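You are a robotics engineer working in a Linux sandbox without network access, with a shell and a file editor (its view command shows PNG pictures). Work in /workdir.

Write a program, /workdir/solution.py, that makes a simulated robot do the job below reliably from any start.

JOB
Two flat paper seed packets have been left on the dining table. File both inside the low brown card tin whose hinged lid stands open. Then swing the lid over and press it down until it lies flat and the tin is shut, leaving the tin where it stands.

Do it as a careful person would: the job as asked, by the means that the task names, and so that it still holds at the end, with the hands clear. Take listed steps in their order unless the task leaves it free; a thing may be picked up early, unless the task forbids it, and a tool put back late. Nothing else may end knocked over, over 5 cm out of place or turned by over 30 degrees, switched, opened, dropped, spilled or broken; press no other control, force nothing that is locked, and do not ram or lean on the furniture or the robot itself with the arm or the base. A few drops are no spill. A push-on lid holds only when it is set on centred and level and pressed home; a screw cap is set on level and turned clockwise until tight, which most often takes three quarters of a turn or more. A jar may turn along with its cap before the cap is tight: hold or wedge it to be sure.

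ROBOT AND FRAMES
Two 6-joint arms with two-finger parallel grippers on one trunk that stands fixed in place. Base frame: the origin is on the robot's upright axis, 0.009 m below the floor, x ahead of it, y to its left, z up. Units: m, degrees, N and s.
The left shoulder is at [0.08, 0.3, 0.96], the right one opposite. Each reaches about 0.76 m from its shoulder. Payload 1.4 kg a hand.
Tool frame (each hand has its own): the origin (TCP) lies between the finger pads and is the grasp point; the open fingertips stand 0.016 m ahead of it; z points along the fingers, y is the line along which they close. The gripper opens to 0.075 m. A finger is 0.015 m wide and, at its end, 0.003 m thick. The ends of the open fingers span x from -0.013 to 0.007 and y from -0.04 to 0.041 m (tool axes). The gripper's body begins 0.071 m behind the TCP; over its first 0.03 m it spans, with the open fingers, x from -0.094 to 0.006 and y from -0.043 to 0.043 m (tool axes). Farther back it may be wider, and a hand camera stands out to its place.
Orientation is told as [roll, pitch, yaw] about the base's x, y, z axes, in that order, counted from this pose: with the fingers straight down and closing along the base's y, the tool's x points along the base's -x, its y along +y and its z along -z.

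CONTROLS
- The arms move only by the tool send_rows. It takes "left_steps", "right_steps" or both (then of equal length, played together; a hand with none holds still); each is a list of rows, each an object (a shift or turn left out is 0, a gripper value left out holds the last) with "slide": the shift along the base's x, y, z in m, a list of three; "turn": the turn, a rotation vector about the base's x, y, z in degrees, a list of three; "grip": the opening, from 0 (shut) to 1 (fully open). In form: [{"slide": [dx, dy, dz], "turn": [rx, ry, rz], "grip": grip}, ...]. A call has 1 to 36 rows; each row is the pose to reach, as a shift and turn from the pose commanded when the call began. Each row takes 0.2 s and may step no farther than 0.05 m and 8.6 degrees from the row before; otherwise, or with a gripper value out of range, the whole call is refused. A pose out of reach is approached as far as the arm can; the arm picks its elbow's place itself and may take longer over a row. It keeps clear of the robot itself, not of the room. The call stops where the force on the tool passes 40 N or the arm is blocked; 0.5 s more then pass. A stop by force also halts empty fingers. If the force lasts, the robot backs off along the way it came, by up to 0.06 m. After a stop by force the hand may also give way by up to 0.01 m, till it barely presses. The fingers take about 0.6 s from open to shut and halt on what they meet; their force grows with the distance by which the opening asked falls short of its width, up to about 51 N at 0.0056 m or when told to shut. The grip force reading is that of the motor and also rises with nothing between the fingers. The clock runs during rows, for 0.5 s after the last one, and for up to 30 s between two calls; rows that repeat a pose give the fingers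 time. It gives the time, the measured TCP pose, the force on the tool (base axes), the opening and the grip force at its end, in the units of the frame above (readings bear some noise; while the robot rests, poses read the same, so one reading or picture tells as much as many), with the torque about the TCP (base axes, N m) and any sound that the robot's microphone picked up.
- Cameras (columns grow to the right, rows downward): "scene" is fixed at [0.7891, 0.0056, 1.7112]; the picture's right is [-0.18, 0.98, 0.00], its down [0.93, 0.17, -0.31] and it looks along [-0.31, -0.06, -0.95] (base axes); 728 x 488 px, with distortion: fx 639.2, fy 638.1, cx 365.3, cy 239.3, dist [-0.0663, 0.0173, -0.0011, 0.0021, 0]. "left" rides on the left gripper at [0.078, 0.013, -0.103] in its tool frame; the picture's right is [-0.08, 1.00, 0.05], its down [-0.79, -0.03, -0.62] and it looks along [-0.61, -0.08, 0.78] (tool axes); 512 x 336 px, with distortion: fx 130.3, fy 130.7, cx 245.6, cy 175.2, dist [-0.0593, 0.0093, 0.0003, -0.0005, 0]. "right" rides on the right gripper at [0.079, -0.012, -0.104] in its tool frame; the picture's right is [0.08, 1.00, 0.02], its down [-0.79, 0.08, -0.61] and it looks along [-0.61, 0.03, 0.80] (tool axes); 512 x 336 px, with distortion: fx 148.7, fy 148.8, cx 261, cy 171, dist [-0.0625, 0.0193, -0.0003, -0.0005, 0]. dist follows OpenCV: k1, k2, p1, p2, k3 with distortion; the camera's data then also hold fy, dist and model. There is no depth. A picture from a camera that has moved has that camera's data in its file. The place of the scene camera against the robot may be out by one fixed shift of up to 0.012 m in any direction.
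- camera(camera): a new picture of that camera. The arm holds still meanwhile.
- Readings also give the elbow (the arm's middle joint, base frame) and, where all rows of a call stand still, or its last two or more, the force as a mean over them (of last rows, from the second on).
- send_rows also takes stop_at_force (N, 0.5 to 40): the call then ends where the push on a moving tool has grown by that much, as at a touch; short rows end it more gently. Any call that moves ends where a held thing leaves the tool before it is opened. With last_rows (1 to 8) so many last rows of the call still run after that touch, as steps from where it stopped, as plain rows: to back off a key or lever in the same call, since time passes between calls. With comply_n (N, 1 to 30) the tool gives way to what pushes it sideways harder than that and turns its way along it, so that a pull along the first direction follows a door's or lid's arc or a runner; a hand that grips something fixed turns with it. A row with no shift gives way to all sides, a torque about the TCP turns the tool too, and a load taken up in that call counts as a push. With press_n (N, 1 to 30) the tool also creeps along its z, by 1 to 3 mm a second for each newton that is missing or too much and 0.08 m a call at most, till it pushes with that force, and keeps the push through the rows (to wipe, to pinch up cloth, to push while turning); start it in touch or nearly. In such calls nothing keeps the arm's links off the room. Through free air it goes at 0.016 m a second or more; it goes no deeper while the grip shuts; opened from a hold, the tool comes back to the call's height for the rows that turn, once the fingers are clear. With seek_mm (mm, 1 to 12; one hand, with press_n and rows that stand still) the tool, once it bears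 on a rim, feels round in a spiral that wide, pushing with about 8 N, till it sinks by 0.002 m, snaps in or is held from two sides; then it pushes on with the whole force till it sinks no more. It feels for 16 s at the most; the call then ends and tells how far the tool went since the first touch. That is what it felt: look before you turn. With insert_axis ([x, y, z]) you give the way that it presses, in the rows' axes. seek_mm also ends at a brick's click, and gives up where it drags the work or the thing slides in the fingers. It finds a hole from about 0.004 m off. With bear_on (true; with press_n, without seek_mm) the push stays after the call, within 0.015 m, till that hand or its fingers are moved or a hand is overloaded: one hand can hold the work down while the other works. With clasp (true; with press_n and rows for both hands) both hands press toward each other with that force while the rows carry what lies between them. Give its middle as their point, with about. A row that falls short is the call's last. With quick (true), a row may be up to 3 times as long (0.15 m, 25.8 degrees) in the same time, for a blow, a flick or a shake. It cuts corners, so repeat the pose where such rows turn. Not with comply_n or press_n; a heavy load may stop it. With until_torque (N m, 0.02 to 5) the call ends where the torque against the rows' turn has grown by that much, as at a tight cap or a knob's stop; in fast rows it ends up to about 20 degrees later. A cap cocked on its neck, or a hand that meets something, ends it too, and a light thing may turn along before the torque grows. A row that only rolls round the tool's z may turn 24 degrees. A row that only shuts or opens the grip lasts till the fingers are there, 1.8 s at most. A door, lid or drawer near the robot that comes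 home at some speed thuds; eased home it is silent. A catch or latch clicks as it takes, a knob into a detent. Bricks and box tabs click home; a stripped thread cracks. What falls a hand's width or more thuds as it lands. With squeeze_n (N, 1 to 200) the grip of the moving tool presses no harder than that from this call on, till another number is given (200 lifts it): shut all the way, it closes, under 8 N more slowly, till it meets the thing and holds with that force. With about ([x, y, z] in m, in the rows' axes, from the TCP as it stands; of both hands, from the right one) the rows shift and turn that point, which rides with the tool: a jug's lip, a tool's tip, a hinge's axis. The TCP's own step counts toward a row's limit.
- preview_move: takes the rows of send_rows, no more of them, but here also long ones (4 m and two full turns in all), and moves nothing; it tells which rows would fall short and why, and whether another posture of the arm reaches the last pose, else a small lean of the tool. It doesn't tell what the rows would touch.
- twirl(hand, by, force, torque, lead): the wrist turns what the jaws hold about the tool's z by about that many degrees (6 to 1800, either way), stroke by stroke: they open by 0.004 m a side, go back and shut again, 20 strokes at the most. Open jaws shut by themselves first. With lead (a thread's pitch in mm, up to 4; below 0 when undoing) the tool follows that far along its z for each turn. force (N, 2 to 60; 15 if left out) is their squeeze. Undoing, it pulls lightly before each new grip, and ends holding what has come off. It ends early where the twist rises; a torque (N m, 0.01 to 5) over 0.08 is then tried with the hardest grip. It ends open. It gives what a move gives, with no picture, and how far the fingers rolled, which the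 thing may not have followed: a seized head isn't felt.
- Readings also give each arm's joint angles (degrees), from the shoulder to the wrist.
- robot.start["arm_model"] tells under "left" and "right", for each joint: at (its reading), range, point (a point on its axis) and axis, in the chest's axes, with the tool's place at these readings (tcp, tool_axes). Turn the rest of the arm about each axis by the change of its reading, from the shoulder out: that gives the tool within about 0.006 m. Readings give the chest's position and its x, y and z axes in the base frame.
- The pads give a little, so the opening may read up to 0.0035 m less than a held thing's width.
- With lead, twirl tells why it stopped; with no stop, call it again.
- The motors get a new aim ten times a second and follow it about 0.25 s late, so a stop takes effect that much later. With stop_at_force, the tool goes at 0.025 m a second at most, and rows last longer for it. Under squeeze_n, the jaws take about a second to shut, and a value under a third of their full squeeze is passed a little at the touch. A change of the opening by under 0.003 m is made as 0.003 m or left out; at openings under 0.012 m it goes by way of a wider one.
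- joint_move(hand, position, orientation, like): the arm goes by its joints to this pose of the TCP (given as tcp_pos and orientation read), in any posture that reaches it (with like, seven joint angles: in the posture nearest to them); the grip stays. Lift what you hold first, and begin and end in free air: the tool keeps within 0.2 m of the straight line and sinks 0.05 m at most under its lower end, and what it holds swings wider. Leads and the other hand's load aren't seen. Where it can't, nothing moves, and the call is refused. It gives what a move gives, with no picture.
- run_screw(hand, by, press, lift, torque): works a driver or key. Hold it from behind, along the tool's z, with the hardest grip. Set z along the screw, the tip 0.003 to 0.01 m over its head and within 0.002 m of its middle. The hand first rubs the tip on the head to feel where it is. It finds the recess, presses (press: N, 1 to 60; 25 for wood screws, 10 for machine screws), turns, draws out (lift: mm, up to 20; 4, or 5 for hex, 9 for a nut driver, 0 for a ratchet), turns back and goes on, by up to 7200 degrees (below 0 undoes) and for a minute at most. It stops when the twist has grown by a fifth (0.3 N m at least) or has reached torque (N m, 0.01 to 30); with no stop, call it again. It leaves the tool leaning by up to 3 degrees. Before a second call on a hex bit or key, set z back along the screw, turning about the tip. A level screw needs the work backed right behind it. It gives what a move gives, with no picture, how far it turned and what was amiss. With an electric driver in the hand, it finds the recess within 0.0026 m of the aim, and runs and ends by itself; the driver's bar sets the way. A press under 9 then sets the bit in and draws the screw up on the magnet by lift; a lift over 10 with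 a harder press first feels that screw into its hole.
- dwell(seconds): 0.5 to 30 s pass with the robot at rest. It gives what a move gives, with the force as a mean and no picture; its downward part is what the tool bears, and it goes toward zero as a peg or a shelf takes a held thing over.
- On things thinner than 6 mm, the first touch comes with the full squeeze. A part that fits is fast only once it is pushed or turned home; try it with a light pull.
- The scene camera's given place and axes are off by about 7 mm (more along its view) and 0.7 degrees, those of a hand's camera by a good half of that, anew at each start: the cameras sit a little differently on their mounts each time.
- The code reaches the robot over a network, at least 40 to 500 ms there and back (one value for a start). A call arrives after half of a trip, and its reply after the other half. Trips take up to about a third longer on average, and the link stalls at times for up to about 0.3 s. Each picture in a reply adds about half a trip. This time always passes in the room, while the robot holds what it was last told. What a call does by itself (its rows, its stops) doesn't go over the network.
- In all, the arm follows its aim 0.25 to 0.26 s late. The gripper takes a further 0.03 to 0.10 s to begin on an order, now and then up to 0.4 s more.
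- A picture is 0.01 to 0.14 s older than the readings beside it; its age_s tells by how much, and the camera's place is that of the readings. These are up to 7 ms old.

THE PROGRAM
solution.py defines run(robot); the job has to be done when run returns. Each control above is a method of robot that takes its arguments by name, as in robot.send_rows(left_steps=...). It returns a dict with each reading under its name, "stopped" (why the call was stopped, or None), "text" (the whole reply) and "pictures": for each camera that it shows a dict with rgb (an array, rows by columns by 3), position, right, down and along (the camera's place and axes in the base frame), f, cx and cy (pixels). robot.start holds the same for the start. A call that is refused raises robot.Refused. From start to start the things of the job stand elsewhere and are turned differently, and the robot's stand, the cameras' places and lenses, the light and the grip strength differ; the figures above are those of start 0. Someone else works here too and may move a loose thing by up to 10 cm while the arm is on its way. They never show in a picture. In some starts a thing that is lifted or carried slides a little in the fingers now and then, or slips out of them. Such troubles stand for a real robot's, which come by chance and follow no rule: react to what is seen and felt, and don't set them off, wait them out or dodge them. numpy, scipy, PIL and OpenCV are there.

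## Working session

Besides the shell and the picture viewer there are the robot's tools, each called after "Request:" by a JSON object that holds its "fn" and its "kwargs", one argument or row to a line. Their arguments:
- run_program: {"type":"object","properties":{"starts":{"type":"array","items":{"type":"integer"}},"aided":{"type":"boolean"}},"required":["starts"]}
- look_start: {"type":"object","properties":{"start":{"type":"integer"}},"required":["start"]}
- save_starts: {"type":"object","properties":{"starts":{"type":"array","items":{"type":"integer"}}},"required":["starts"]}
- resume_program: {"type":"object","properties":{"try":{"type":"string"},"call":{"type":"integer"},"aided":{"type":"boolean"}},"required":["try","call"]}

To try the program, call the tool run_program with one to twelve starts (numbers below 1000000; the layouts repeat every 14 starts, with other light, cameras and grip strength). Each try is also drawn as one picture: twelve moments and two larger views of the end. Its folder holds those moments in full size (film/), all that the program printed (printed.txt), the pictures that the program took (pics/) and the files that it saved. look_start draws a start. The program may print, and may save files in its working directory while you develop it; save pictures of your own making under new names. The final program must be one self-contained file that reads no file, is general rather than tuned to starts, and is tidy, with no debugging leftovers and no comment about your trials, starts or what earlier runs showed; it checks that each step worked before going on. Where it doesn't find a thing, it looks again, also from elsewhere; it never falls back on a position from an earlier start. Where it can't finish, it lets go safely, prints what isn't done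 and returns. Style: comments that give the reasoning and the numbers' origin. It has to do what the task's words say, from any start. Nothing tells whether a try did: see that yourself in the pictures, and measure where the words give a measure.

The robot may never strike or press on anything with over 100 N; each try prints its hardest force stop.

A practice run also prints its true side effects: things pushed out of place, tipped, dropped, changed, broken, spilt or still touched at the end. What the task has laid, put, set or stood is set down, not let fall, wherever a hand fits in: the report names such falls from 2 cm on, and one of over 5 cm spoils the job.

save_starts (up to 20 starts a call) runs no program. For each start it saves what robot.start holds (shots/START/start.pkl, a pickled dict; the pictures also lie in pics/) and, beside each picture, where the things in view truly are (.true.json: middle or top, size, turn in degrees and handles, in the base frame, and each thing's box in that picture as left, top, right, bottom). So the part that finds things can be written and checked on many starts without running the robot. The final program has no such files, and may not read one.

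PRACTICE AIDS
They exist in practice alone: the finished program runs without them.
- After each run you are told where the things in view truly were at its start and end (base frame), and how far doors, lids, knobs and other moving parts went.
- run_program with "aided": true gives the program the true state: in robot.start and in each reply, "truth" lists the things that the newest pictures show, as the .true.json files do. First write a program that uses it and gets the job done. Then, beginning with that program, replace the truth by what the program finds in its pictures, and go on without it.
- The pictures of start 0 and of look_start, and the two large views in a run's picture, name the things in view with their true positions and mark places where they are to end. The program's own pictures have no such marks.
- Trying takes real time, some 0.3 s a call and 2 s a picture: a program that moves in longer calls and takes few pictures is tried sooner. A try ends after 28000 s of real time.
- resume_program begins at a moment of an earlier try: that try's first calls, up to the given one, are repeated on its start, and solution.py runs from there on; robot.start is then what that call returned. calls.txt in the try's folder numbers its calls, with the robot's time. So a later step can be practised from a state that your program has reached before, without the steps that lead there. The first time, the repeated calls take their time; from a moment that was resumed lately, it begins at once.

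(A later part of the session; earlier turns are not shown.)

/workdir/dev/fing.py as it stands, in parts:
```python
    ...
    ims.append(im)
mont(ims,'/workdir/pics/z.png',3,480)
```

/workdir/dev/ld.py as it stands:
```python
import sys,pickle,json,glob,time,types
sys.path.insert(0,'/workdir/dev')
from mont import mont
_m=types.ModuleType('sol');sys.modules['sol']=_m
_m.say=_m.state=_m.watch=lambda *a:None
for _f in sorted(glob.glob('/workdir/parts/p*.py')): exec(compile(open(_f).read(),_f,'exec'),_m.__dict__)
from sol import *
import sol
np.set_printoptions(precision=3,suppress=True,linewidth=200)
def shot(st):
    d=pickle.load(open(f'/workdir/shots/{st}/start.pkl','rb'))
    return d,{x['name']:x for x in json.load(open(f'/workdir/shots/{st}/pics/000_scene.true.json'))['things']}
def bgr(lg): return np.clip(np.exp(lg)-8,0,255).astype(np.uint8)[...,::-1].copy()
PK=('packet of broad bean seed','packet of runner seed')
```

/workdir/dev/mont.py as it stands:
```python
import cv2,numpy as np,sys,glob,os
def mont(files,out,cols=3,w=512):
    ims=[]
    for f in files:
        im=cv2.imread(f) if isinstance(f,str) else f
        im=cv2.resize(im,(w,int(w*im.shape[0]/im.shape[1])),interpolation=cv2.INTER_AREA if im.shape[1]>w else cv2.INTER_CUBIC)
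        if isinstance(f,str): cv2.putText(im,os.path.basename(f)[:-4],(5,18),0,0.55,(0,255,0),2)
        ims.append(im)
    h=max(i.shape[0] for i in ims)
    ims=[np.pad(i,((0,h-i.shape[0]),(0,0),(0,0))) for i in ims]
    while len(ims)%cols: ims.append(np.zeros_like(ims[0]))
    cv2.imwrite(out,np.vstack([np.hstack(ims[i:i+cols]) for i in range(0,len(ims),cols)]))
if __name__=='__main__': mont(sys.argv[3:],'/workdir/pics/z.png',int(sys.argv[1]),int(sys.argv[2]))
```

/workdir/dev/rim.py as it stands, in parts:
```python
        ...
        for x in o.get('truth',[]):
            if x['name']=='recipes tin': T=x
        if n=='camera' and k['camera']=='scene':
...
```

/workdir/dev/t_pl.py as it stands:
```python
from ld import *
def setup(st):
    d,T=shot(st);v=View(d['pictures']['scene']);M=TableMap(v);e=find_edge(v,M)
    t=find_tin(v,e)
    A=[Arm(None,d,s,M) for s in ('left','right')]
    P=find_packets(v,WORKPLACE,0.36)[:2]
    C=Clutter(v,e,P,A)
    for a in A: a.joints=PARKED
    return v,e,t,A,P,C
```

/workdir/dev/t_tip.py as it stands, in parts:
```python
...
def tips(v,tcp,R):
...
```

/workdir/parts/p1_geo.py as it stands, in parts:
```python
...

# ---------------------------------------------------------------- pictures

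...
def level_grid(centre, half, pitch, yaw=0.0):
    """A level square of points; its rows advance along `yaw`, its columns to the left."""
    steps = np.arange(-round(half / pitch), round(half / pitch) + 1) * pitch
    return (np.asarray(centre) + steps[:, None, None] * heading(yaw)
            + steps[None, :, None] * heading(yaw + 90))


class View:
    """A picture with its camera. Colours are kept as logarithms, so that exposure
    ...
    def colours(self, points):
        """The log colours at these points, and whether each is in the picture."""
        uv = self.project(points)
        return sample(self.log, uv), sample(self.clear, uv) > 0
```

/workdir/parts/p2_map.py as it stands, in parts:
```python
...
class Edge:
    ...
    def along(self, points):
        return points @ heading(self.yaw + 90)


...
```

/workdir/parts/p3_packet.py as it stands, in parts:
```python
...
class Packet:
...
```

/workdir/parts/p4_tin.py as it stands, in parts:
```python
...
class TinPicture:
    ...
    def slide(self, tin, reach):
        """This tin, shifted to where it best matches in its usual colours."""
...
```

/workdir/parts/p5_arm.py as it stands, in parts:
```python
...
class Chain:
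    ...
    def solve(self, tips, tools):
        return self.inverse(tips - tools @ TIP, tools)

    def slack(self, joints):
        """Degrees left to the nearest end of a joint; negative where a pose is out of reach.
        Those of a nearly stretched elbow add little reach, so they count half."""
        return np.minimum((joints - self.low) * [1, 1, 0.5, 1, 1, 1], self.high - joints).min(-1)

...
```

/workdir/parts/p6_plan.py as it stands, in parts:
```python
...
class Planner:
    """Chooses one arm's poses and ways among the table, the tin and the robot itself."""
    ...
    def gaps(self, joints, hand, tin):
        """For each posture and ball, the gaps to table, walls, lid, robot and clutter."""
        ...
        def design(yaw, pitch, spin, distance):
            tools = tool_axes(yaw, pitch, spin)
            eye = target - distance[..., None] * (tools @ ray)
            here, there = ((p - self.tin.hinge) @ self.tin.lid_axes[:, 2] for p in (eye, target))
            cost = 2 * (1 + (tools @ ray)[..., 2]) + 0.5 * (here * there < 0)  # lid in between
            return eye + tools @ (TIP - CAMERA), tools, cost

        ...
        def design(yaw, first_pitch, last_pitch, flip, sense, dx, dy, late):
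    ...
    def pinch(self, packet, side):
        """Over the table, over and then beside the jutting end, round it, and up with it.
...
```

```bash
cd /workdir && wc -l parts/* && cd dev && cat > v7.py <<'EOF'
from ld import *
L=pickle.load(open('/workdir/runs/015_start7/log.pkl','rb'))
v=View(L[3][2]['pictures']['scene']);g=level_grid([0.45,0,0.75],0.45,0.001)[::-1,::-1]
im=bgr(v.colours(g)[0])
for x in np.arange(0.1,0.9,0.1): cv2.putText(im,'x%.1f'%x,(2,int((0.9-x)*1000)),0,0.5,(255,0,0),1)
for y in np.arange(-0.4,0.41,0.1): cv2.putText(im,'y%.1f'%y,(int((0.45-y)*1000),890),0,0.5,(255,0,0),1)
cv2.imwrite('/workdir/pics/z.png',im)
for st in range(7,100,14):
    d,T=shot(st);print(st,[(n[-11:],np.round(T[n].get('centre',[0,0])[:2],3),T[n].get('turn')) for n in T if 'packet' in n or n=='recipes tin'])
EOF
python v7.py
```

```text
  189 parts/p1_geo.py
  175 parts/p2_map.py
  149 parts/p3_packet.py
  179 parts/p4_tin.py
  330 parts/p5_arm.py
  305 parts/p6_plan.py
  314 parts/p7_job.py
 1641 total
7 [('d bean seed', array([0.583, 0.145]), None), ('recipes tin', array([ 0.45 , -0.022]), None), ('runner seed', array([ 0.418, -0.215]), None)]
21 [('d bean seed', array([0.583, 0.145]), None), ('recipes tin', array([ 0.45 , -0.022]), None), ('runner seed', array([ 0.418, -0.215]), None)]
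35 [('d bean seed', array([0.583, 0.145]), None), ('recipes tin', array([ 0.45 , -0.022]), None), ('runner seed', array([ 0.418, -0.215]), None)]
49 [('d bean seed', array([0.583, 0.145]), None), ('recipes tin', array([ 0.45 , -0.022]), None), ('runner seed', array([ 0.418, -0.215]), None)]
63 [('d bean seed', array([0.583, 0.145]), None), ('recipes tin', array([ 0.45 , -0.022]), None), ('runner seed', array([ 0.418, -0.215]), None)]
77 [('d bean seed', array([0.583, 0.145]), None), ('recipes tin', array([ 0.45 , -0.022]), None), ('runner seed', array([ 0.418, -0.215]), None)]
91 [('d bean seed', array([0.583, 0.145]), None), ('recipes tin', array([ 0.45 , -0.022]), None), ('runner seed', array([ 0.418, -0.215]), None)]
```

View /workdir/pics/z.png

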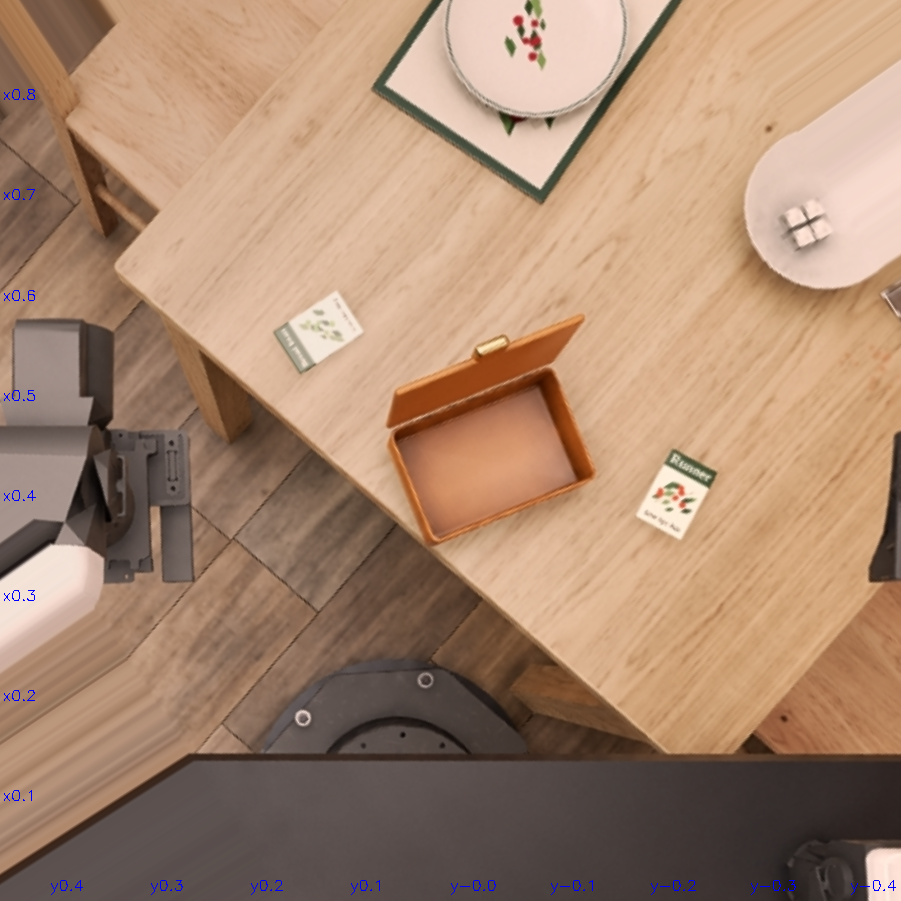

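```bash
cd /workdir/dev && cat > t_7.py <<'EOF'
from t_pl import *
def g(d): return '-' if d is None else ','.join('%d'%min(x,99) for x in (*d[0],d[1]))
v,e,t,A,P,C=setup(7);p=min(P,key=lambda p:p.centre[1])
for al in (0.06,0.09,0.12,0.15,0.18):
    e2=replace(e,ends=(al-0.041,al+0.041));o=[]
    q=Planner(A[0],A[1],e2,t,C,P)
    for s in (1,-1):
        pl=q.pinch(p,s);x=pl.values;o.append('%+d %.2f+%.2f %s h%d (%s)'%(s,pl.own,pl.cost-pl.own,x[1:4].astype(int),x[4]*1000,g(pl.dbg)))
        if s==-1: o.append(str(q.chain.solve(pl.tips[1:2],pl.tools[1:2]).round()))
    sl=min((Planner(a,b,e,t,C,P).slide(p,al) for a,b in (A,A[::-1])),key=lambda p:p.cost)
    print(al,*o,'slide',sl.arm.side,'%.2f'%sl.cost,g(sl.dbg))
print(A[0].chain.low,A[0].chain.high)
EOF
OMP_NUM_THREADS=1 python t_7.py
```

```text
0.06 +1 16.97+0.00 [40 13  3] h98 (9,99,99,-95,99,11) -1 17.74+0.00 [-35  27 -25] h100 (9,50,99,-55,99,9) [[ 54.  25. 155. -60.  70.  54.]] slide right 0.19 41,51,99,25,99,24
0.09 +1 16.70+0.00 [-61  30 -10] h90 (20,-7,70,-2,99,3) -1 17.69+0.00 [-35  27 -24] h99 (9,25,98,-55,99,9) [[ 47.  25. 156. -60.  64.  51.]] slide right 0.19 41,30,99,40,99,26
0.12 +1 16.96+0.00 [40 13  3] h99 (9,99,99,-80,99,11) -1 17.17+0.00 [-38  26   3] h99 (17,10,63,-23,99,10) [[ 36.  31. 154. -61.  52.  71.]] slide right 0.19 40,29,99,63,99,11
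0.15 +1 6.16+0.85 [-51  32 -16] h93 (21,2,24,9,99,9) -1 16.97+0.00 [-43  25   4] h94 (10,-5,24,-9,99,24) [[ 28.  31. 148. -48.  41.  61.]] slide right 0.33 43,23,84,23,99,37
0.18 +1 6.23+0.86 [-48  32 -14] h51 (25,18,21,16,99,5) -1 15.87+0.00 [-42  19   7] h73 (11,-4,24,4,99,15) [[ 21.  38. 148. -59.  33.  65.]] slide right 1.57 41,13,64,19,99,31
[-148.     -88.      25.741  -88.       2.    -118.   ] [173. 118. 175.  88. 178. 118.]
```

```bash
cd /workdir/dev && cat > t_7.py <<'EOF'
from t_pl import *
def g(d): return '-' if d is None else ','.join('%d'%min(x,99) for x in (*d[0],d[1]))
v,e,t,A,P,C=setup(7);p=min(P,key=lambda p:p.centre[1]);P=[p]
for spot in ((0.6,-0.16),(0.62,-0.1),(0.6,-0.03),(0.64,-0.03),(0.58,0.05),(0.62,0.05),(0.56,0.12)):
    c=np.r_[spot,0.755];e2=replace(e,distance=e.distance+e.inward(c)-0.013);o=[]
    class E2(Edge):
        def inward(s,x): return e.inward(x)
        def point(s,al,inw=0): return e.point(al,e.inward(c)+0*inw)
    for a,b in (A,A[::-1]):
        s1=Planner(a,b,E2(*astuple(e)),t,C,P).slide(p,e.along(c));q=Packet(c,e.yaw)
        s2=Planner(a,b,e,t,C,[q]).slide(q,0.55)
        o.append('%s to %.2f (%s) from %.2f (%s)'%(a.side[0],s1.cost,g(s1.dbg),s2.cost,g(s2.dbg)))
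    print(spot,*o)
EOF
OMP_NUM_THREADS=1 python t_7.py
```

```text
(0.6, -0.16) l to 32.46 (-) from 32.66 (-) r to 0.25 (41,30,34,99,99,11) from 32.66 (-)
(0.62, -0.1) l to 32.50 (-) from 32.60 (-) r to 0.52 (42,28,31,88,88,7) from 32.60 (-)
(0.6, -0.03) l to 32.55 (-) from 1.17 (11,31,10,87,99,7) r to 30.98 (-) from 32.53 (-)
(0.64, -0.03) l to 32.56 (-) from 2.50 (2,28,2,77,99,4) r to 32.56 (-) from 32.53 (-)
(0.58, 0.05) l to 23.88 (21,-9,-33,-13,99,7) from 0.41 (30,50,29,99,99,11) r to 32.63 (-) from 32.45 (-)
(0.62, 0.05) l to 32.63 (-) from 0.38 (25,42,34,97,99,11) r to 32.63 (-) from 32.45 (-)
(0.56, 0.12) l to 18.29 (8,-8,-22,4,99,9) from 0.21 (45,59,45,99,99,11) r to 32.70 (-) from 32.38 (-)
```

```bash
cd /workdir/dev && cat > t_7.py <<'EOF'
from t_pl import *
v,e,t,A,P,C=setup(7);p=min(P,key=lambda p:p.centre[1]);P=[p]
q=Planner(A[0],A[1],e,t,C,P)
class Got(Exception): pass
def grab(design,ranges,hand,*a,**k): raise Got(design,hand)
q.choose=grab
for s,vals in [(-1,(0.15,-39,15,0,0.05)),(-1,(0.18,-39,15,0,0.05)),(-1,(0.18,-25,12,0,0.05)),(-1,(0.21,-20,10,0,0.05)),(1,(0.17,-50,15,0,0.05)),(1,(0.15,-55,20,-5,0.05)),(1,(0.19,-45,15,-5,0.05)),(1,(0.21,-35,15,-5,0.05))]:
    try: q.pinch(p,s)
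    except Got as g: design,hand=g.args
    tips,tools,c=design(*np.array(vals,float)[:,None,None]);J=q.chain.solve(tips[0],np.broadcast_to(tools[0],(5,3,3)));G=q.gaps(J,hand,t)
    print(s,vals,'%.2f'%c[0],'in %.0f'%(e.inward(tips[0,3])*1000),'slack',q.chain.slack(J).round())
    print('   ',*[n+' '+' '.join('%d/%d'%(G[k,i].min()*1000,G[k,i].argmin()) for i in range(5)) for k,n in ((1,'walls'),(2,'lid'),(3,'robot'))])
print({i+7:tuple((b*1000).round().astype(int).tolist()) for i,b in enumerate(hand)})
EOF
OMP_NUM_THREADS=1 python t_7.py
```

```text
-1 (0.15, -39, 15, 0, 0.05) 2.27 in -11 slack [25.  4. -9. -3.  7.]
    walls 16/27 50/31 38/24 -2/26 -6/33 lid 65/11 112/20 109/20 93/9 84/10 robot 31/18 -23/18 0/18 6/18 1/18
-1 (0.18, -39, 15, 0, 0.05) 3.02 in -11 slack [28. 11. -1.  1. 10.]
    walls 18/32 57/31 40/24 -1/24 -7/31 lid 40/11 100/20 98/20 73/20 63/9 robot 50/18 -3/18 10/18 20/18 21/18
-1 (0.18, -25, 12, 0, 0.05) 3.70 in -8 slack [  8. -22. -32. -20. -11.]
    walls 17/33 71/31 58/24 10/24 6/31 lid 66/9 131/26 128/26 97/20 87/20 robot 29/18 -34/18 -23/5 4/5 0/18
-1 (0.21, -20, 10, 0, 0.05) 5.20 in -8 slack [  2. -29. -38. -26. -17.]
    walls 17/31 84/31 73/24 21/24 19/31 lid 54/20 132/26 130/26 89/26 78/26 robot 41/18 -25/5 -22/5 6/5 14/18
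1 (0.17, -50, 15, 0, 0.05) 2.86 in -4 slack [ 10.   1. -13. -10.   0.]
    walls 30/22 74/18 61/18 13/18 9/18 lid 22/18 77/18 78/18 53/18 41/18 robot 51/5 -1/5 -19/5 -10/5 0/5
1 (0.15, -55, 20, -5, 0.05) 2.87 in -4 slack [ 8. -0. -0.  7.  8.]
    walls 42/22 57/18 40/18 -6/18 0/18 lid 35/18 67/18 66/18 57/18 48/18 robot 64/9 25/9 -7/5 -4/5 15/5
1 (0.19, -45, 15, -5, 0.05) 4.04 in -3 slack [ 17.  -4. -19. -13.  -2.]
    walls 35/22 83/23 67/30 33/18 23/18 lid 14/18 93/18 94/18 59/18 42/18 robot 50/5 -4/5 -27/5 -13/5 -1/5
1 (0.21, -35, 15, -5, 0.05) 5.54 in -3 slack [ 12. -20. -33. -22. -11.]
    walls 33/23 91/23 73/30 40/30 39/23 lid 29/18 122/18 123/18 79/18 62/18 robot 37/5 -18/5 -50/5 -28/5 -17/5
{7: (-44, 0, -115, 35), 8: (-44, 0, -150, 35), 9: (-82, -30, -85, 14), 10: (-82, 0, -85, 14), 11: (-82, 30, -85, 14), 12: (-44, -30, -85, 14), 13: (-44, 0, -85, 14), 14: (-44, 30, -85, 14), 15: (-6, -30, -85, 14), 16: (-6, 0, -85, 14), 17: (-6, 30, -85, 14), 18: (83, 0, -107, 28), 19: (40, 0, -110, 20), 20: (-80, -46, -77, 14), 21: (-44, -46, -77, 14), 22: (-10, -46, -77, 14), 23: (-15, -34, -33, 12), 24: (-44, -34, -33, 12), 25: (-24, -37, -57, 17), 26: (-66, -37, -57, 17), 27: (-80, 46, -77, 14), 28: (-44, 46, -77, 14), 29: (-10, 46, -77, 14), 30: (-15, 34, -33, 12), 31: (-44, 34, -33, 12), 32: (-24, 37, -57, 17), 33: (-66, 37, -57, 17)}
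```

```bash
cd /workdir && ls runs | head -12; ls runs/002_start0; head -c 1800 dev/e1.py; echo ......; head -c 1200 dev/e2.py; echo .....; for r in 001_start0 002_start0; do echo $r; head -c 1500 runs/$r/printed.txt; done
```

```text
002_start0
003_start0
003_start13
003_start5
004_start0
004_start13
004_start5
009_start13
009_start5
010_start13
010_start5
011_start13
calls.txt
film
film.png
log.pkl
pics
printed.txt
solution.py
def main(robot):
    N='packet of runner seed';z0=robot.T['recipes tin']['foot_top_z'][0]
    scene=View(robot.start['pictures']['scene']);M=TableMap(scene);a=Arm(robot,'right',M)
    P=min(find_packets(scene,[0.5,-0.2,TABLE_Z+0.005],0.2),key=lambda p:p.centre[1])
    def st(tag):
        R=a.tool;e=a.tip-P.centre;o=a.reply
        say(tag,'tipz %.1f roll %.1f along %.1f across %.1f'%((a.tip[2]-TABLE_Z)*1000,np.degrees(np.arcsin(R[2,1])),e@heading(yaw)*1000,e@heading(yaw+90)*1000),'w',o['right_gripper_width'],o['right_gripper_force'],'Fz',o['right_force'][2],pinfo(robot.T[N],z0)[1:],(o['stopped'] or '')[:12],len(robot.log)-1)
    for lean,mode in TRIALS:
        a.grip(0.075,squeeze_n=200)
        for h in (0.06,0.025,0.012,0.010):
            yaw=wrap(P.yaw,180);R=tool_axes(yaw,lean)
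            a.move(np.r_[P.centre[:2],TABLE_Z+h]-0.004*heading(yaw),R)
            v=a.look();P=find_packets(v,P.centre,0.12)[0]
        st('hover');say('mount',np.array(a.mount_errors[-3:]).ravel()*1000,M.dbg)
        a.grip(0.062)
        t=np.r_[P.centre[:2],TABLE_Z+0.006]-0.004*heading(yaw)
        for k in range(8):
            a.move(t,R,step=0.003,free=False)
            if a.tip[2]-t[2]>0.0015: break
            t[2]-=0.002
        a.look();st('touch')
        if mode<0.1: a.grip(mode)
        else: a.grip(0.040,squeeze_n=mode)
        a.look();st('grip %s %s'%(lean,mode))
        t=a.tip
        for h in (0.004,0.012,0.03):
            a.move(t+h*UP,R,step=0.003);a.look();st('lift')
        a.note(robot.dwell(seconds=10));st('dwell')
        a.move(t+0.004*UP,R,step=0.005);a.grip(0.07);a.move(t+0.05*UP,R);st('up')
        P=find_packets(a.look(),P.centre,0.12,least=0.4)[0]
TRIALS=[(15,1),(15,0.047),(15,2)]
......
def main(robot):
    N='packet of runner seed';z0=robot.T['recipes tin']['foot_top_z'][0]
    scene=View(robot.start['pictures']['scene']);M=TableMap(scene);a=Arm(robot,'right',M);E=find_edge(scene,M)
    P=min(find_packets(scene,[0.5,-0.2,TABLE_Z+0.005],0.2),key=lambda p:p.centre[1])
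    def st(tag):
        R=a.tool;o=a.reply
        say(tag,'tip in %.1f al %.1f z %.1f roll %.1f'%(E.inward(a.tip)*1000,E.along(a.tip)*1000,(a.tip[2]-TABLE_Z)*1000,np.degrees(np.arcsin(R[2,1]))),a.located,'w',o['right_gripper_width'],o['right_gripper_force'],'Fz',o['right_force'][2],'rel',(np.array(robot.T[N]['centre'])-a.read_tcp)@a.read_tool*1000,pinfo(robot.T[N],z0),(o['stopped'] or '')[:42],len(robot.log)-1)
    yaw=wrap(P.yaw,180)*0.5;dyaw=wrap(E.yaw-P.yaw,180);R=tool_axes(yaw,10)
    for h in (0.06,0.025,0.015):
        a.move(np.r_[P.centre[:2],TABLE_Z+h],R)
        v=a.look();P=find_packets(v,P.centre,0.12)[0]
    a.grip(0.03);dyaw=wrap(E.yaw-P.yaw,180)
    c=P.centre+0.008*heading(E.yaw-dyaw)
    a.move(c+0.007*UP,R);a.look();st('hover')
    F=-1.5*UP
    a.move(c-0.001*UP,R,step=0.003,push=F);a.look();st('press')
    R=tool_axes(yaw+dyaw,5)
    for inw in (0.04,0.022):
        a.move(E.poin.....
001_start0
002_start0
[{'name': 'packet of broad bean seed', 'centre': [0.575, 0.177, 0.761], 'size': [0.052, 0.078, 0.005], 'yaw': 174.0, 'tilt': 0, 'foot_top_z': [0.759, 0.764]}, {'name': 'recipes tin', 'centre': [0.646, -0.005, 0.786], 'size': [0.171, 0.118, 0.053], 'yaw': 15.0, 'tilt': 0, 'foot_top_z': [0.759, 0.812]}, {'name': 'packet of runner seed', 'centre': [0.593, -0.255, 0.761], 'size': [0.052, 0.078, 0.005], 'yaw': -101.0, 'tilt': 0, 'foot_top_z': [0.759, 0.764]}, {'name': 'recipes tin lid', 'centre': [0.628, 0.064, 0.879], 'handles': [[0.626, 0.075, 0.941]], 'moves': 'turns', 'axis': [-0.97, -0.25, 0.0], 'pivot': [0.631, 0.054, 0.814], 'now': 97.4, 'shut_open': [0.0, 105.0]}, {'name': 'tea plate', 'centre': [0.81, 0.232, 0.774], 'size': [0.184, 0.175, 0.02], 'yaw': -175.0, 'tilt': 0, 'foot_top_z': [0.764, 0.784]}, {'name': 'place mat', 'centre': [0.81, 0.232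, 0.761], 'size': [0.27, 0.21, 0.005], 'yaw': -175.0, 'tilt': 0, 'foot_top_z': [0.759, 0.764]}, {'name': 'sugar lump', 'centre': [0.797, -0.15, 0.779], 'size': [0.017, 0.017, 0.014], 'yaw': -42.0, 'tilt': 0, 'foot_top_z': [0.772, 0.786]}]
still t 1.0 cmd [ 0.3952 -0.3031  0.8841] err [ 0.  -0.3  0. ] rerr [0. 0. 0.] F [0.9, 0.1, -0.1] M [0.03, -0.04, -0.04] w 0.075 0.1 None []
time: 1.0
left_tcp_pos: [0.3979, 0.2981, 0.8852]
left_orientation: [-0.2, -0.2, -0.5]
left_force: [0.6, 0.3, 1.1]
left_mean force: [-0.26, -0.15, 0.14]
left_moment: [0.03, 0.01, 0.02]
left_gripper_width: 0.075
left_gripper_force: 0.0
left_joint angles: [0.3, head: cannot open 'runs/001_start0/printed.txt' for reading: No such file or directory
```

```bash
cd /workdir && for r in 003_start0 004_start0 004_start5; do echo "== $r"; head -c 2500 runs/$r/printed.txt; done
```

```text
== 003_start0
above t 2.2 cmd [ 0.573 -0.255  0.879] err [-1.4  1.   3.1] rerr [0.1 0.3 0.2] F [-3.7, -1.1, 0.8] M [0.05, 0.02, 0.0] w 0.075 0.1 None []
low t 4.0 cmd [ 0.588 -0.255  0.819] err [0.7 2.4 7.6] rerr [ 0.2 -0.2  0.2] F [0.3, -0.2, 1.7] M [-0.01, 0.05, 0.04] w 0.075 0.0 None []
low t 5.4 cmd [ 0.588 -0.255  0.799] err [1.2 2.9 7.6] rerr [ 0.2 -0.2  0.2] F [-0.5, 0.0, 1.5] M [0.01, 0.06, -0.03] w 0.075 0.0 None []
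low t 6.7 cmd [ 0.588 -0.255  0.789] err [2.7 2.4 7.4] rerr [ 0.2 -0.3  0.1] F [-0.8, 0.4, 2.2] M [0.01, 0.09, 0.05] w 0.075 0.0 None []
low t 8.0 cmd [ 0.588 -0.255  0.789] err [2.7 2.4 7.4] rerr [ 0.2 -0.3  0.1] F [0.5, -0.5, 1.9] M [0.02, 0.07, -0.02] w 0.075 0.1 None []
z0.015 t 9.3 cmd [ 0.588 -0.255  0.774] err [3.3 2.2 7.7] rerr [ 0.2 -0.3  0.1] F [-0.7, 0.3, 2.0] M [0.0, 0.07, 0.0] w 0.075 0.1 None []
z0.01 t 10.7 cmd [ 0.588 -0.255  0.769] err [3.8 2.2 8.4] rerr [ 0.3 -0.5  0.2] F [0.5, 0.2, 1.6] M [0.08, 0.07, 0.01] w 0.075 0.0 None []
z0.005 t 12.0 cmd [ 0.588 -0.255  0.764] err [2.9 1.9 8.9] rerr [ 0.3 -0.5  0.2] F [0.4, -0.4, 1.0] M [-0.01, 0.07, -0.01] w 0.075 0.1 None []
z0.0 t 13.3 cmd [ 0.588 -0.255  0.759] err [ 2.9  2.  13.6] rerr [ 0.3 -0.5  0.2] F [-1.6, -0.6, 3.8] M [-0.07, -0.07, -0.06] w 0.075 0.1 None []
z-0.005 t 14.7 cmd [ 0.588 -0.255  0.754] err [ 3.   1.6 18.4] rerr [ 0.2 -0.4  0. ] F [-0.7, -0.1, 6.3] M [-0.07, 0.0, -0.09] w 0.075 0.0 None []
z-0.01 t 16.0 cmd [ 0.588 -0.255  0.749] err [ 3.1  0.9 23.1] rerr [ 0.2 -0.4  0. ] F [-6.8, -0.3, 6.0] M [-0.17, -0.06, -0.14] w 0.075 0.1 None []
ease t 17.3 cmd [ 0.588 -0.255  0.769] err [3.  1.6 4.1] rerr [ 0.2 -0.4  0. ] F [-3.2, -0.7, 1.2] M [-0.09, 0.1, -0.03] w 0.075 0.1 None []
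grip t 22.8 cmd [ 0.588 -0.255  0.769] err [3.4 1.9 4.2] rerr [ 0.3 -0.6 -0. ] F [-1.1, -0.5, 0.9] M [0.01, 0.09, 0.0] w 0.0042 1.9 None []
{'name': 'packet of runner seed', 'centre': [0.594, -0.252, 0.766], 'corners': [[0.566, -0.227, 0.763], [0.556, -0.252, 0.767], [0.625, -0.274, 0.761], [0.63, -0.242, 0.765]], 'top_z': 0.781}
lift t 24.6 cmd [ 0.588 -0.255  0.809] err [ -3.9   0.8 -10.6] rerr [0.1 1.  0.1] F [-1.1, -0.2, -2.2] M [0.03, -0.03, -0.05] w 0.0028 6.5 None []
{'name': 'packet of runner seed', 'centre': [0.587, -0.252, 0.79], 'corners': [[0.563, -0.226, 0.782], [0.55, -0.245, 0.792], [0.617, -0.274, 0.784], [0.623, -0.245, 0.787]], 'top_z': 0.806}
grip5 t 25.6 cmd [ 0.588 -0.255  0.809] err [ -3.9   0.8 -10.6] rerr [0.1 1.  0.1] F [-1.1, 0.0, -2.4] M [-0.01, -0.04, -0.02] w 0.0028 6.== 004_start0
above t 2.2 cmd [ 0.573 -0.255  0.879] err [-1.4  1.   3.1] rerr [0.1 0.3 0.2] F [-3.7, -1.1, 0.8] M [0.05, 0.02, 0.0] w 0.075 0.1 None []
low t 3.6 cmd [ 0.588 -0.255  0.809] err [0.  2.7 7.5] rerr [ 0.2 -0.1  0.2] F [-2.2, -0.3, 1.6] M [-0.01, 0.09, 0.04] w 0.075 0.0 None []
low t 4.7 cmd [ 0.588 -0.255  0.789] err [1.2 3.  7.6] rerr [ 0.2 -0.2  0.2] F [0.9, 1.0, 1.3] M [0.05, 0.06, 0.02] w 0.075 0.1 None []
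low t 5.8 cmd [ 0.588 -0.255  0.789] err [1.2 3.  7.6] rerr [ 0.2 -0.2  0.2] F [0.7, 0.1, 0.6] M [-0.01, 0.08, 0.04] w 0.075 0.0 None []
touch t 8.3 cmd [ 0.588 -0.255  0.759] err [ 2.8  1.8 13.6] rerr [ 0.2 -0.4  0.1] F [3.1, 0.3, 6.1] M [-0.11, 0.07, -0.06] w 0.075 0.0 None []
pre t 9.5 cmd [ 0.588 -0.255  0.759] err [ 2.1 -2.1 12.9] rerr [-0.7 -0.5 -0.2] F [1.6, -0.2, 4.2] M [-0.15, -0.03, -0.07] w 0.058 0.3 None []
#grip0.05 t 10.4 cmd [ 0.588 -0.255  0.759] err [ 1.9 -3.2 12.7] rerr [-0.9 -0.4 -0.3] F [0.7, -0.6, 4.1] M [-0.1, 0.08, -0.04] w 0.0501 0.3 None []
# ([0.592, -0.261, 0.761], [1, 1, 1, 1], 4)
#lift t 12.8 cmd [ 0.588 -0.255  0.809] err [ -3.8  -2.3 -10.3] rerr [-0.5  1.2 -0.1] F [-0.6, -0.2, -2.1] M [-0.06, -0.03, -0.01] w 0.0501 0.1 None []
# ([0.584, -0.259, 0.761], [1, 1, 1, 1], 4)
 t 13.6 cmd [ 0.588 -0.305  0.809] err [ 0.7  1.6 -6.8] rerr [-0.2  0.4 -0.2] F [10.2, -0.1, -1.5] M [-0.02, 0.07, -0.07] w 0.0501 0.1 None []
#shake t 17.3 cmd [ 0.588 -0.255  0.809] err [-1.6  1.2 -6.4] rerr [0.2 0.5 0.4] F [-2.3, -0.8, -2.0] M [0.07, -0.05, 0.02] w 0.0501 0.0 None []
# ([0.584, -0.259, 0.761], [1, 1, 1, 1], 4)
down t 19.3 cmd [ 0.588 -0.255  0.764] err [ 3.9  2.  10. ] rerr [ 0.3 -0.9  0.4] F [-1.5, -0.3, 2.3] M [0.02, 0.06, 0.06] w 0.0501 0.1 None []
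open t 20.2 cmd [ 0.588 -0.255  0.764] err [ 5.1  2.1 10.3] rerr [ 0.5 -1.1  0.4] F [-2.7, 0.0, 2.2] M [-0.03, 0.08, 0.05] w 0.075 0.0 None []
lift t 21.6 cmd [ 0.588 -0.255  0.834] err [-2.9  2.3 -7.2] rerr [0.3 0.8 0.4] F [-0.3, -0.2, -1.1] M [0.03, -0.05, 0.07] w 0.075 0.0 None []
# ([0.583, -0.271, 0.761], [1, 1, 1, 1], 5)
low t 23.0 cmd [ 0.578 -0.271  0.809] err [0.  4.2 1.3] rerr [0.1 0.  0.7] F [-1.6, -0.3, 0.9] M [0.08, 0.01, 0.09] w 0.075 0.0 None []
low t 24.2 cmd [ 0.578 -0.271  0.789] err [ 3.3  2.  11. ] rerr [ 0.2 -0.9  0.6] F [0.7, 0.4, 1.7] M [-0.01, 0.08, 0.03] w 0.075 0.1 None []
low t 25.3 cmd [ 0.578 -0.271  0.789] err [ 3.3  2.  11. ] rerr [ 0.2 -0.9  0.6] F [0.7, 0.4, 1.9] M [0.02, 0.04, 0.02] w 0.075 0.0 None []
touch t 27.8 cmd [ 0.578 -0.271  0.759] err [ 1.7  1== 004_start5
above t 2.2 cmd [ 0.442 -0.256  0.866] err [-1.7 -2.   3. ] rerr [-0.1 -0.1 -0.6] F [-4.0, 0.1, 0.0] M [0.0, 0.04, -0.04] w 0.075 0.1 None []
low t 3.6 cmd [ 0.457 -0.256  0.796] err [ 2.1 -1.2  5.1] rerr [ 0.  -0.8 -0.4] F [-1.0, 1.1, 2.4] M [-0.02, -0.01, -0.05] w 0.075 0.0 None []
low t 4.7 cmd [ 0.457 -0.256  0.776] err [ 2.7 -0.7  4.9] rerr [ 0.  -0.7 -0.2] F [-0.6, 0.9, 1.7] M [0.01, 0.07, -0.08] w 0.075 0.0 None []
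low t 5.9 cmd [ 0.457 -0.256  0.776] err [ 2.7 -0.7  5. ] rerr [ 0.  -0.7 -0.2] F [-0.9, 0.6, 2.0] M [-0.04, 0.04, -0.03] w 0.075 0.0 None []
touch t 8.5 cmd [ 0.457 -0.256  0.746] err [ 3.7  0.4 18.1] rerr [-0.1 -0.8 -0.3] F [-1.7, 0.1, 7.5] M [-0.19, -0.06, 0.03] w 0.0747 0.0 None []
pre t 9.6 cmd [ 0.457 -0.256  0.746] err [ 8.2 -2.3 17. ] rerr [-1.2 -1.8 -0.3] F [-0.6, 0.7, 7.0] M [-0.11, -0.1, 0.0] w 0.0579 0.1 None []
#grip0.05 t 10.6 cmd [ 0.457 -0.256  0.746] err [ 9.8 -3.1 17.2] rerr [-1.3 -2.2 -0.3] F [0.2, -0.3, 7.5] M [-0.03, 0.07, 0.03] w 0.0501 1.7 None []
# ([0.468, -0.261, 0.749], [1, 1, 1, 1], 4)
#lift t 13.0 cmd [ 0.457 -0.256  0.796] err [-4.1 -2.  -7.5] rerr [-0.6  1.  -0.1] F [0.3, 0.3, -1.8] M [-0.04, -0.04, 0.0] w 0.0498 0.1 None []
# ([0.452, -0.259, 0.749], [1, 1, 1, 1], 4)
 t 13.8 cmd [ 0.457 -0.306  0.796] err [-0.5  0.8 -4.3] rerr [-0.3  0.4 -0.3] F [8.2, 0.5, -2.0] M [-0.06, 0.02, -0.09] w 0.0498 0.0 None []
#shake t 17.6 cmd [ 0.457 -0.256  0.796] err [-3.7 -0.4 -3.2] rerr [-0.   0.4  0.2] F [-0.4, -0.1, -1.7] M [0.02, -0.05, 0.04] w 0.0498 0.1 None []
# ([0.452, -0.259, 0.749], [1, 1, 1, 1], 4)
down t 19.5 cmd [ 0.457 -0.256  0.751] err [ 3.   1.5 13.1] rerr [ 0.2 -0.8  0.2] F [-2.0, 0.7, 6.0] M [-0.04, -0.08, 0.08] w 0.0498 0.0 None []
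open t 20.5 cmd [ 0.457 -0.256  0.751] err [-5.1  7.9 14.4] rerr [0.8 1.  0.3] F [-0.7, 1.7, 7.3] M [-0.17, -0.03, 0.05] w 0.0744 0.0 None []
lift t 21.9 cmd [ 0.457 -0.256  0.821] err [-3.4  1.8 -6.6] rerr [ 0.4  0.6 -0.2] F [0.3, 1.3, -1.7] M [0.08, -0.03, -0.04] w 0.0747 0.1 None []
# ([0.452, -0.259, 0.749], [1, 1, 1, 1], 4)
low t 22.9 cmd [ 0.447 -0.259  0.796] err [ 1.   2.9 -0.5] rerr [ 0.2 -0.2  0.4] F [1.9, 0.7, 0.9] M [0.07, 0.03, 0.02] w 0.0747 0.0 None []
low t 24.1 cmd [ 0.447 -0.259  0.776] err [2.  2.7 4.7] rerr [ 0.4 -0.8  0.3] F [-1.3, 0.5, 1.5] M [-0.02, 0.0, 0.03] w 0.0747 0.0 None []
low t 25.2 cmd [ 0.447 -0.259  0.776] err [2.  2.5 3.7] rerr [ 0.3 -0.7  0.3] F [-0.3, 0.3, 2.9] M [0.04, 0.06, 0.04] w 0.0747 0.0 None []
touch t 27.8 cmd [ 0.447 -0.259  0.7
```

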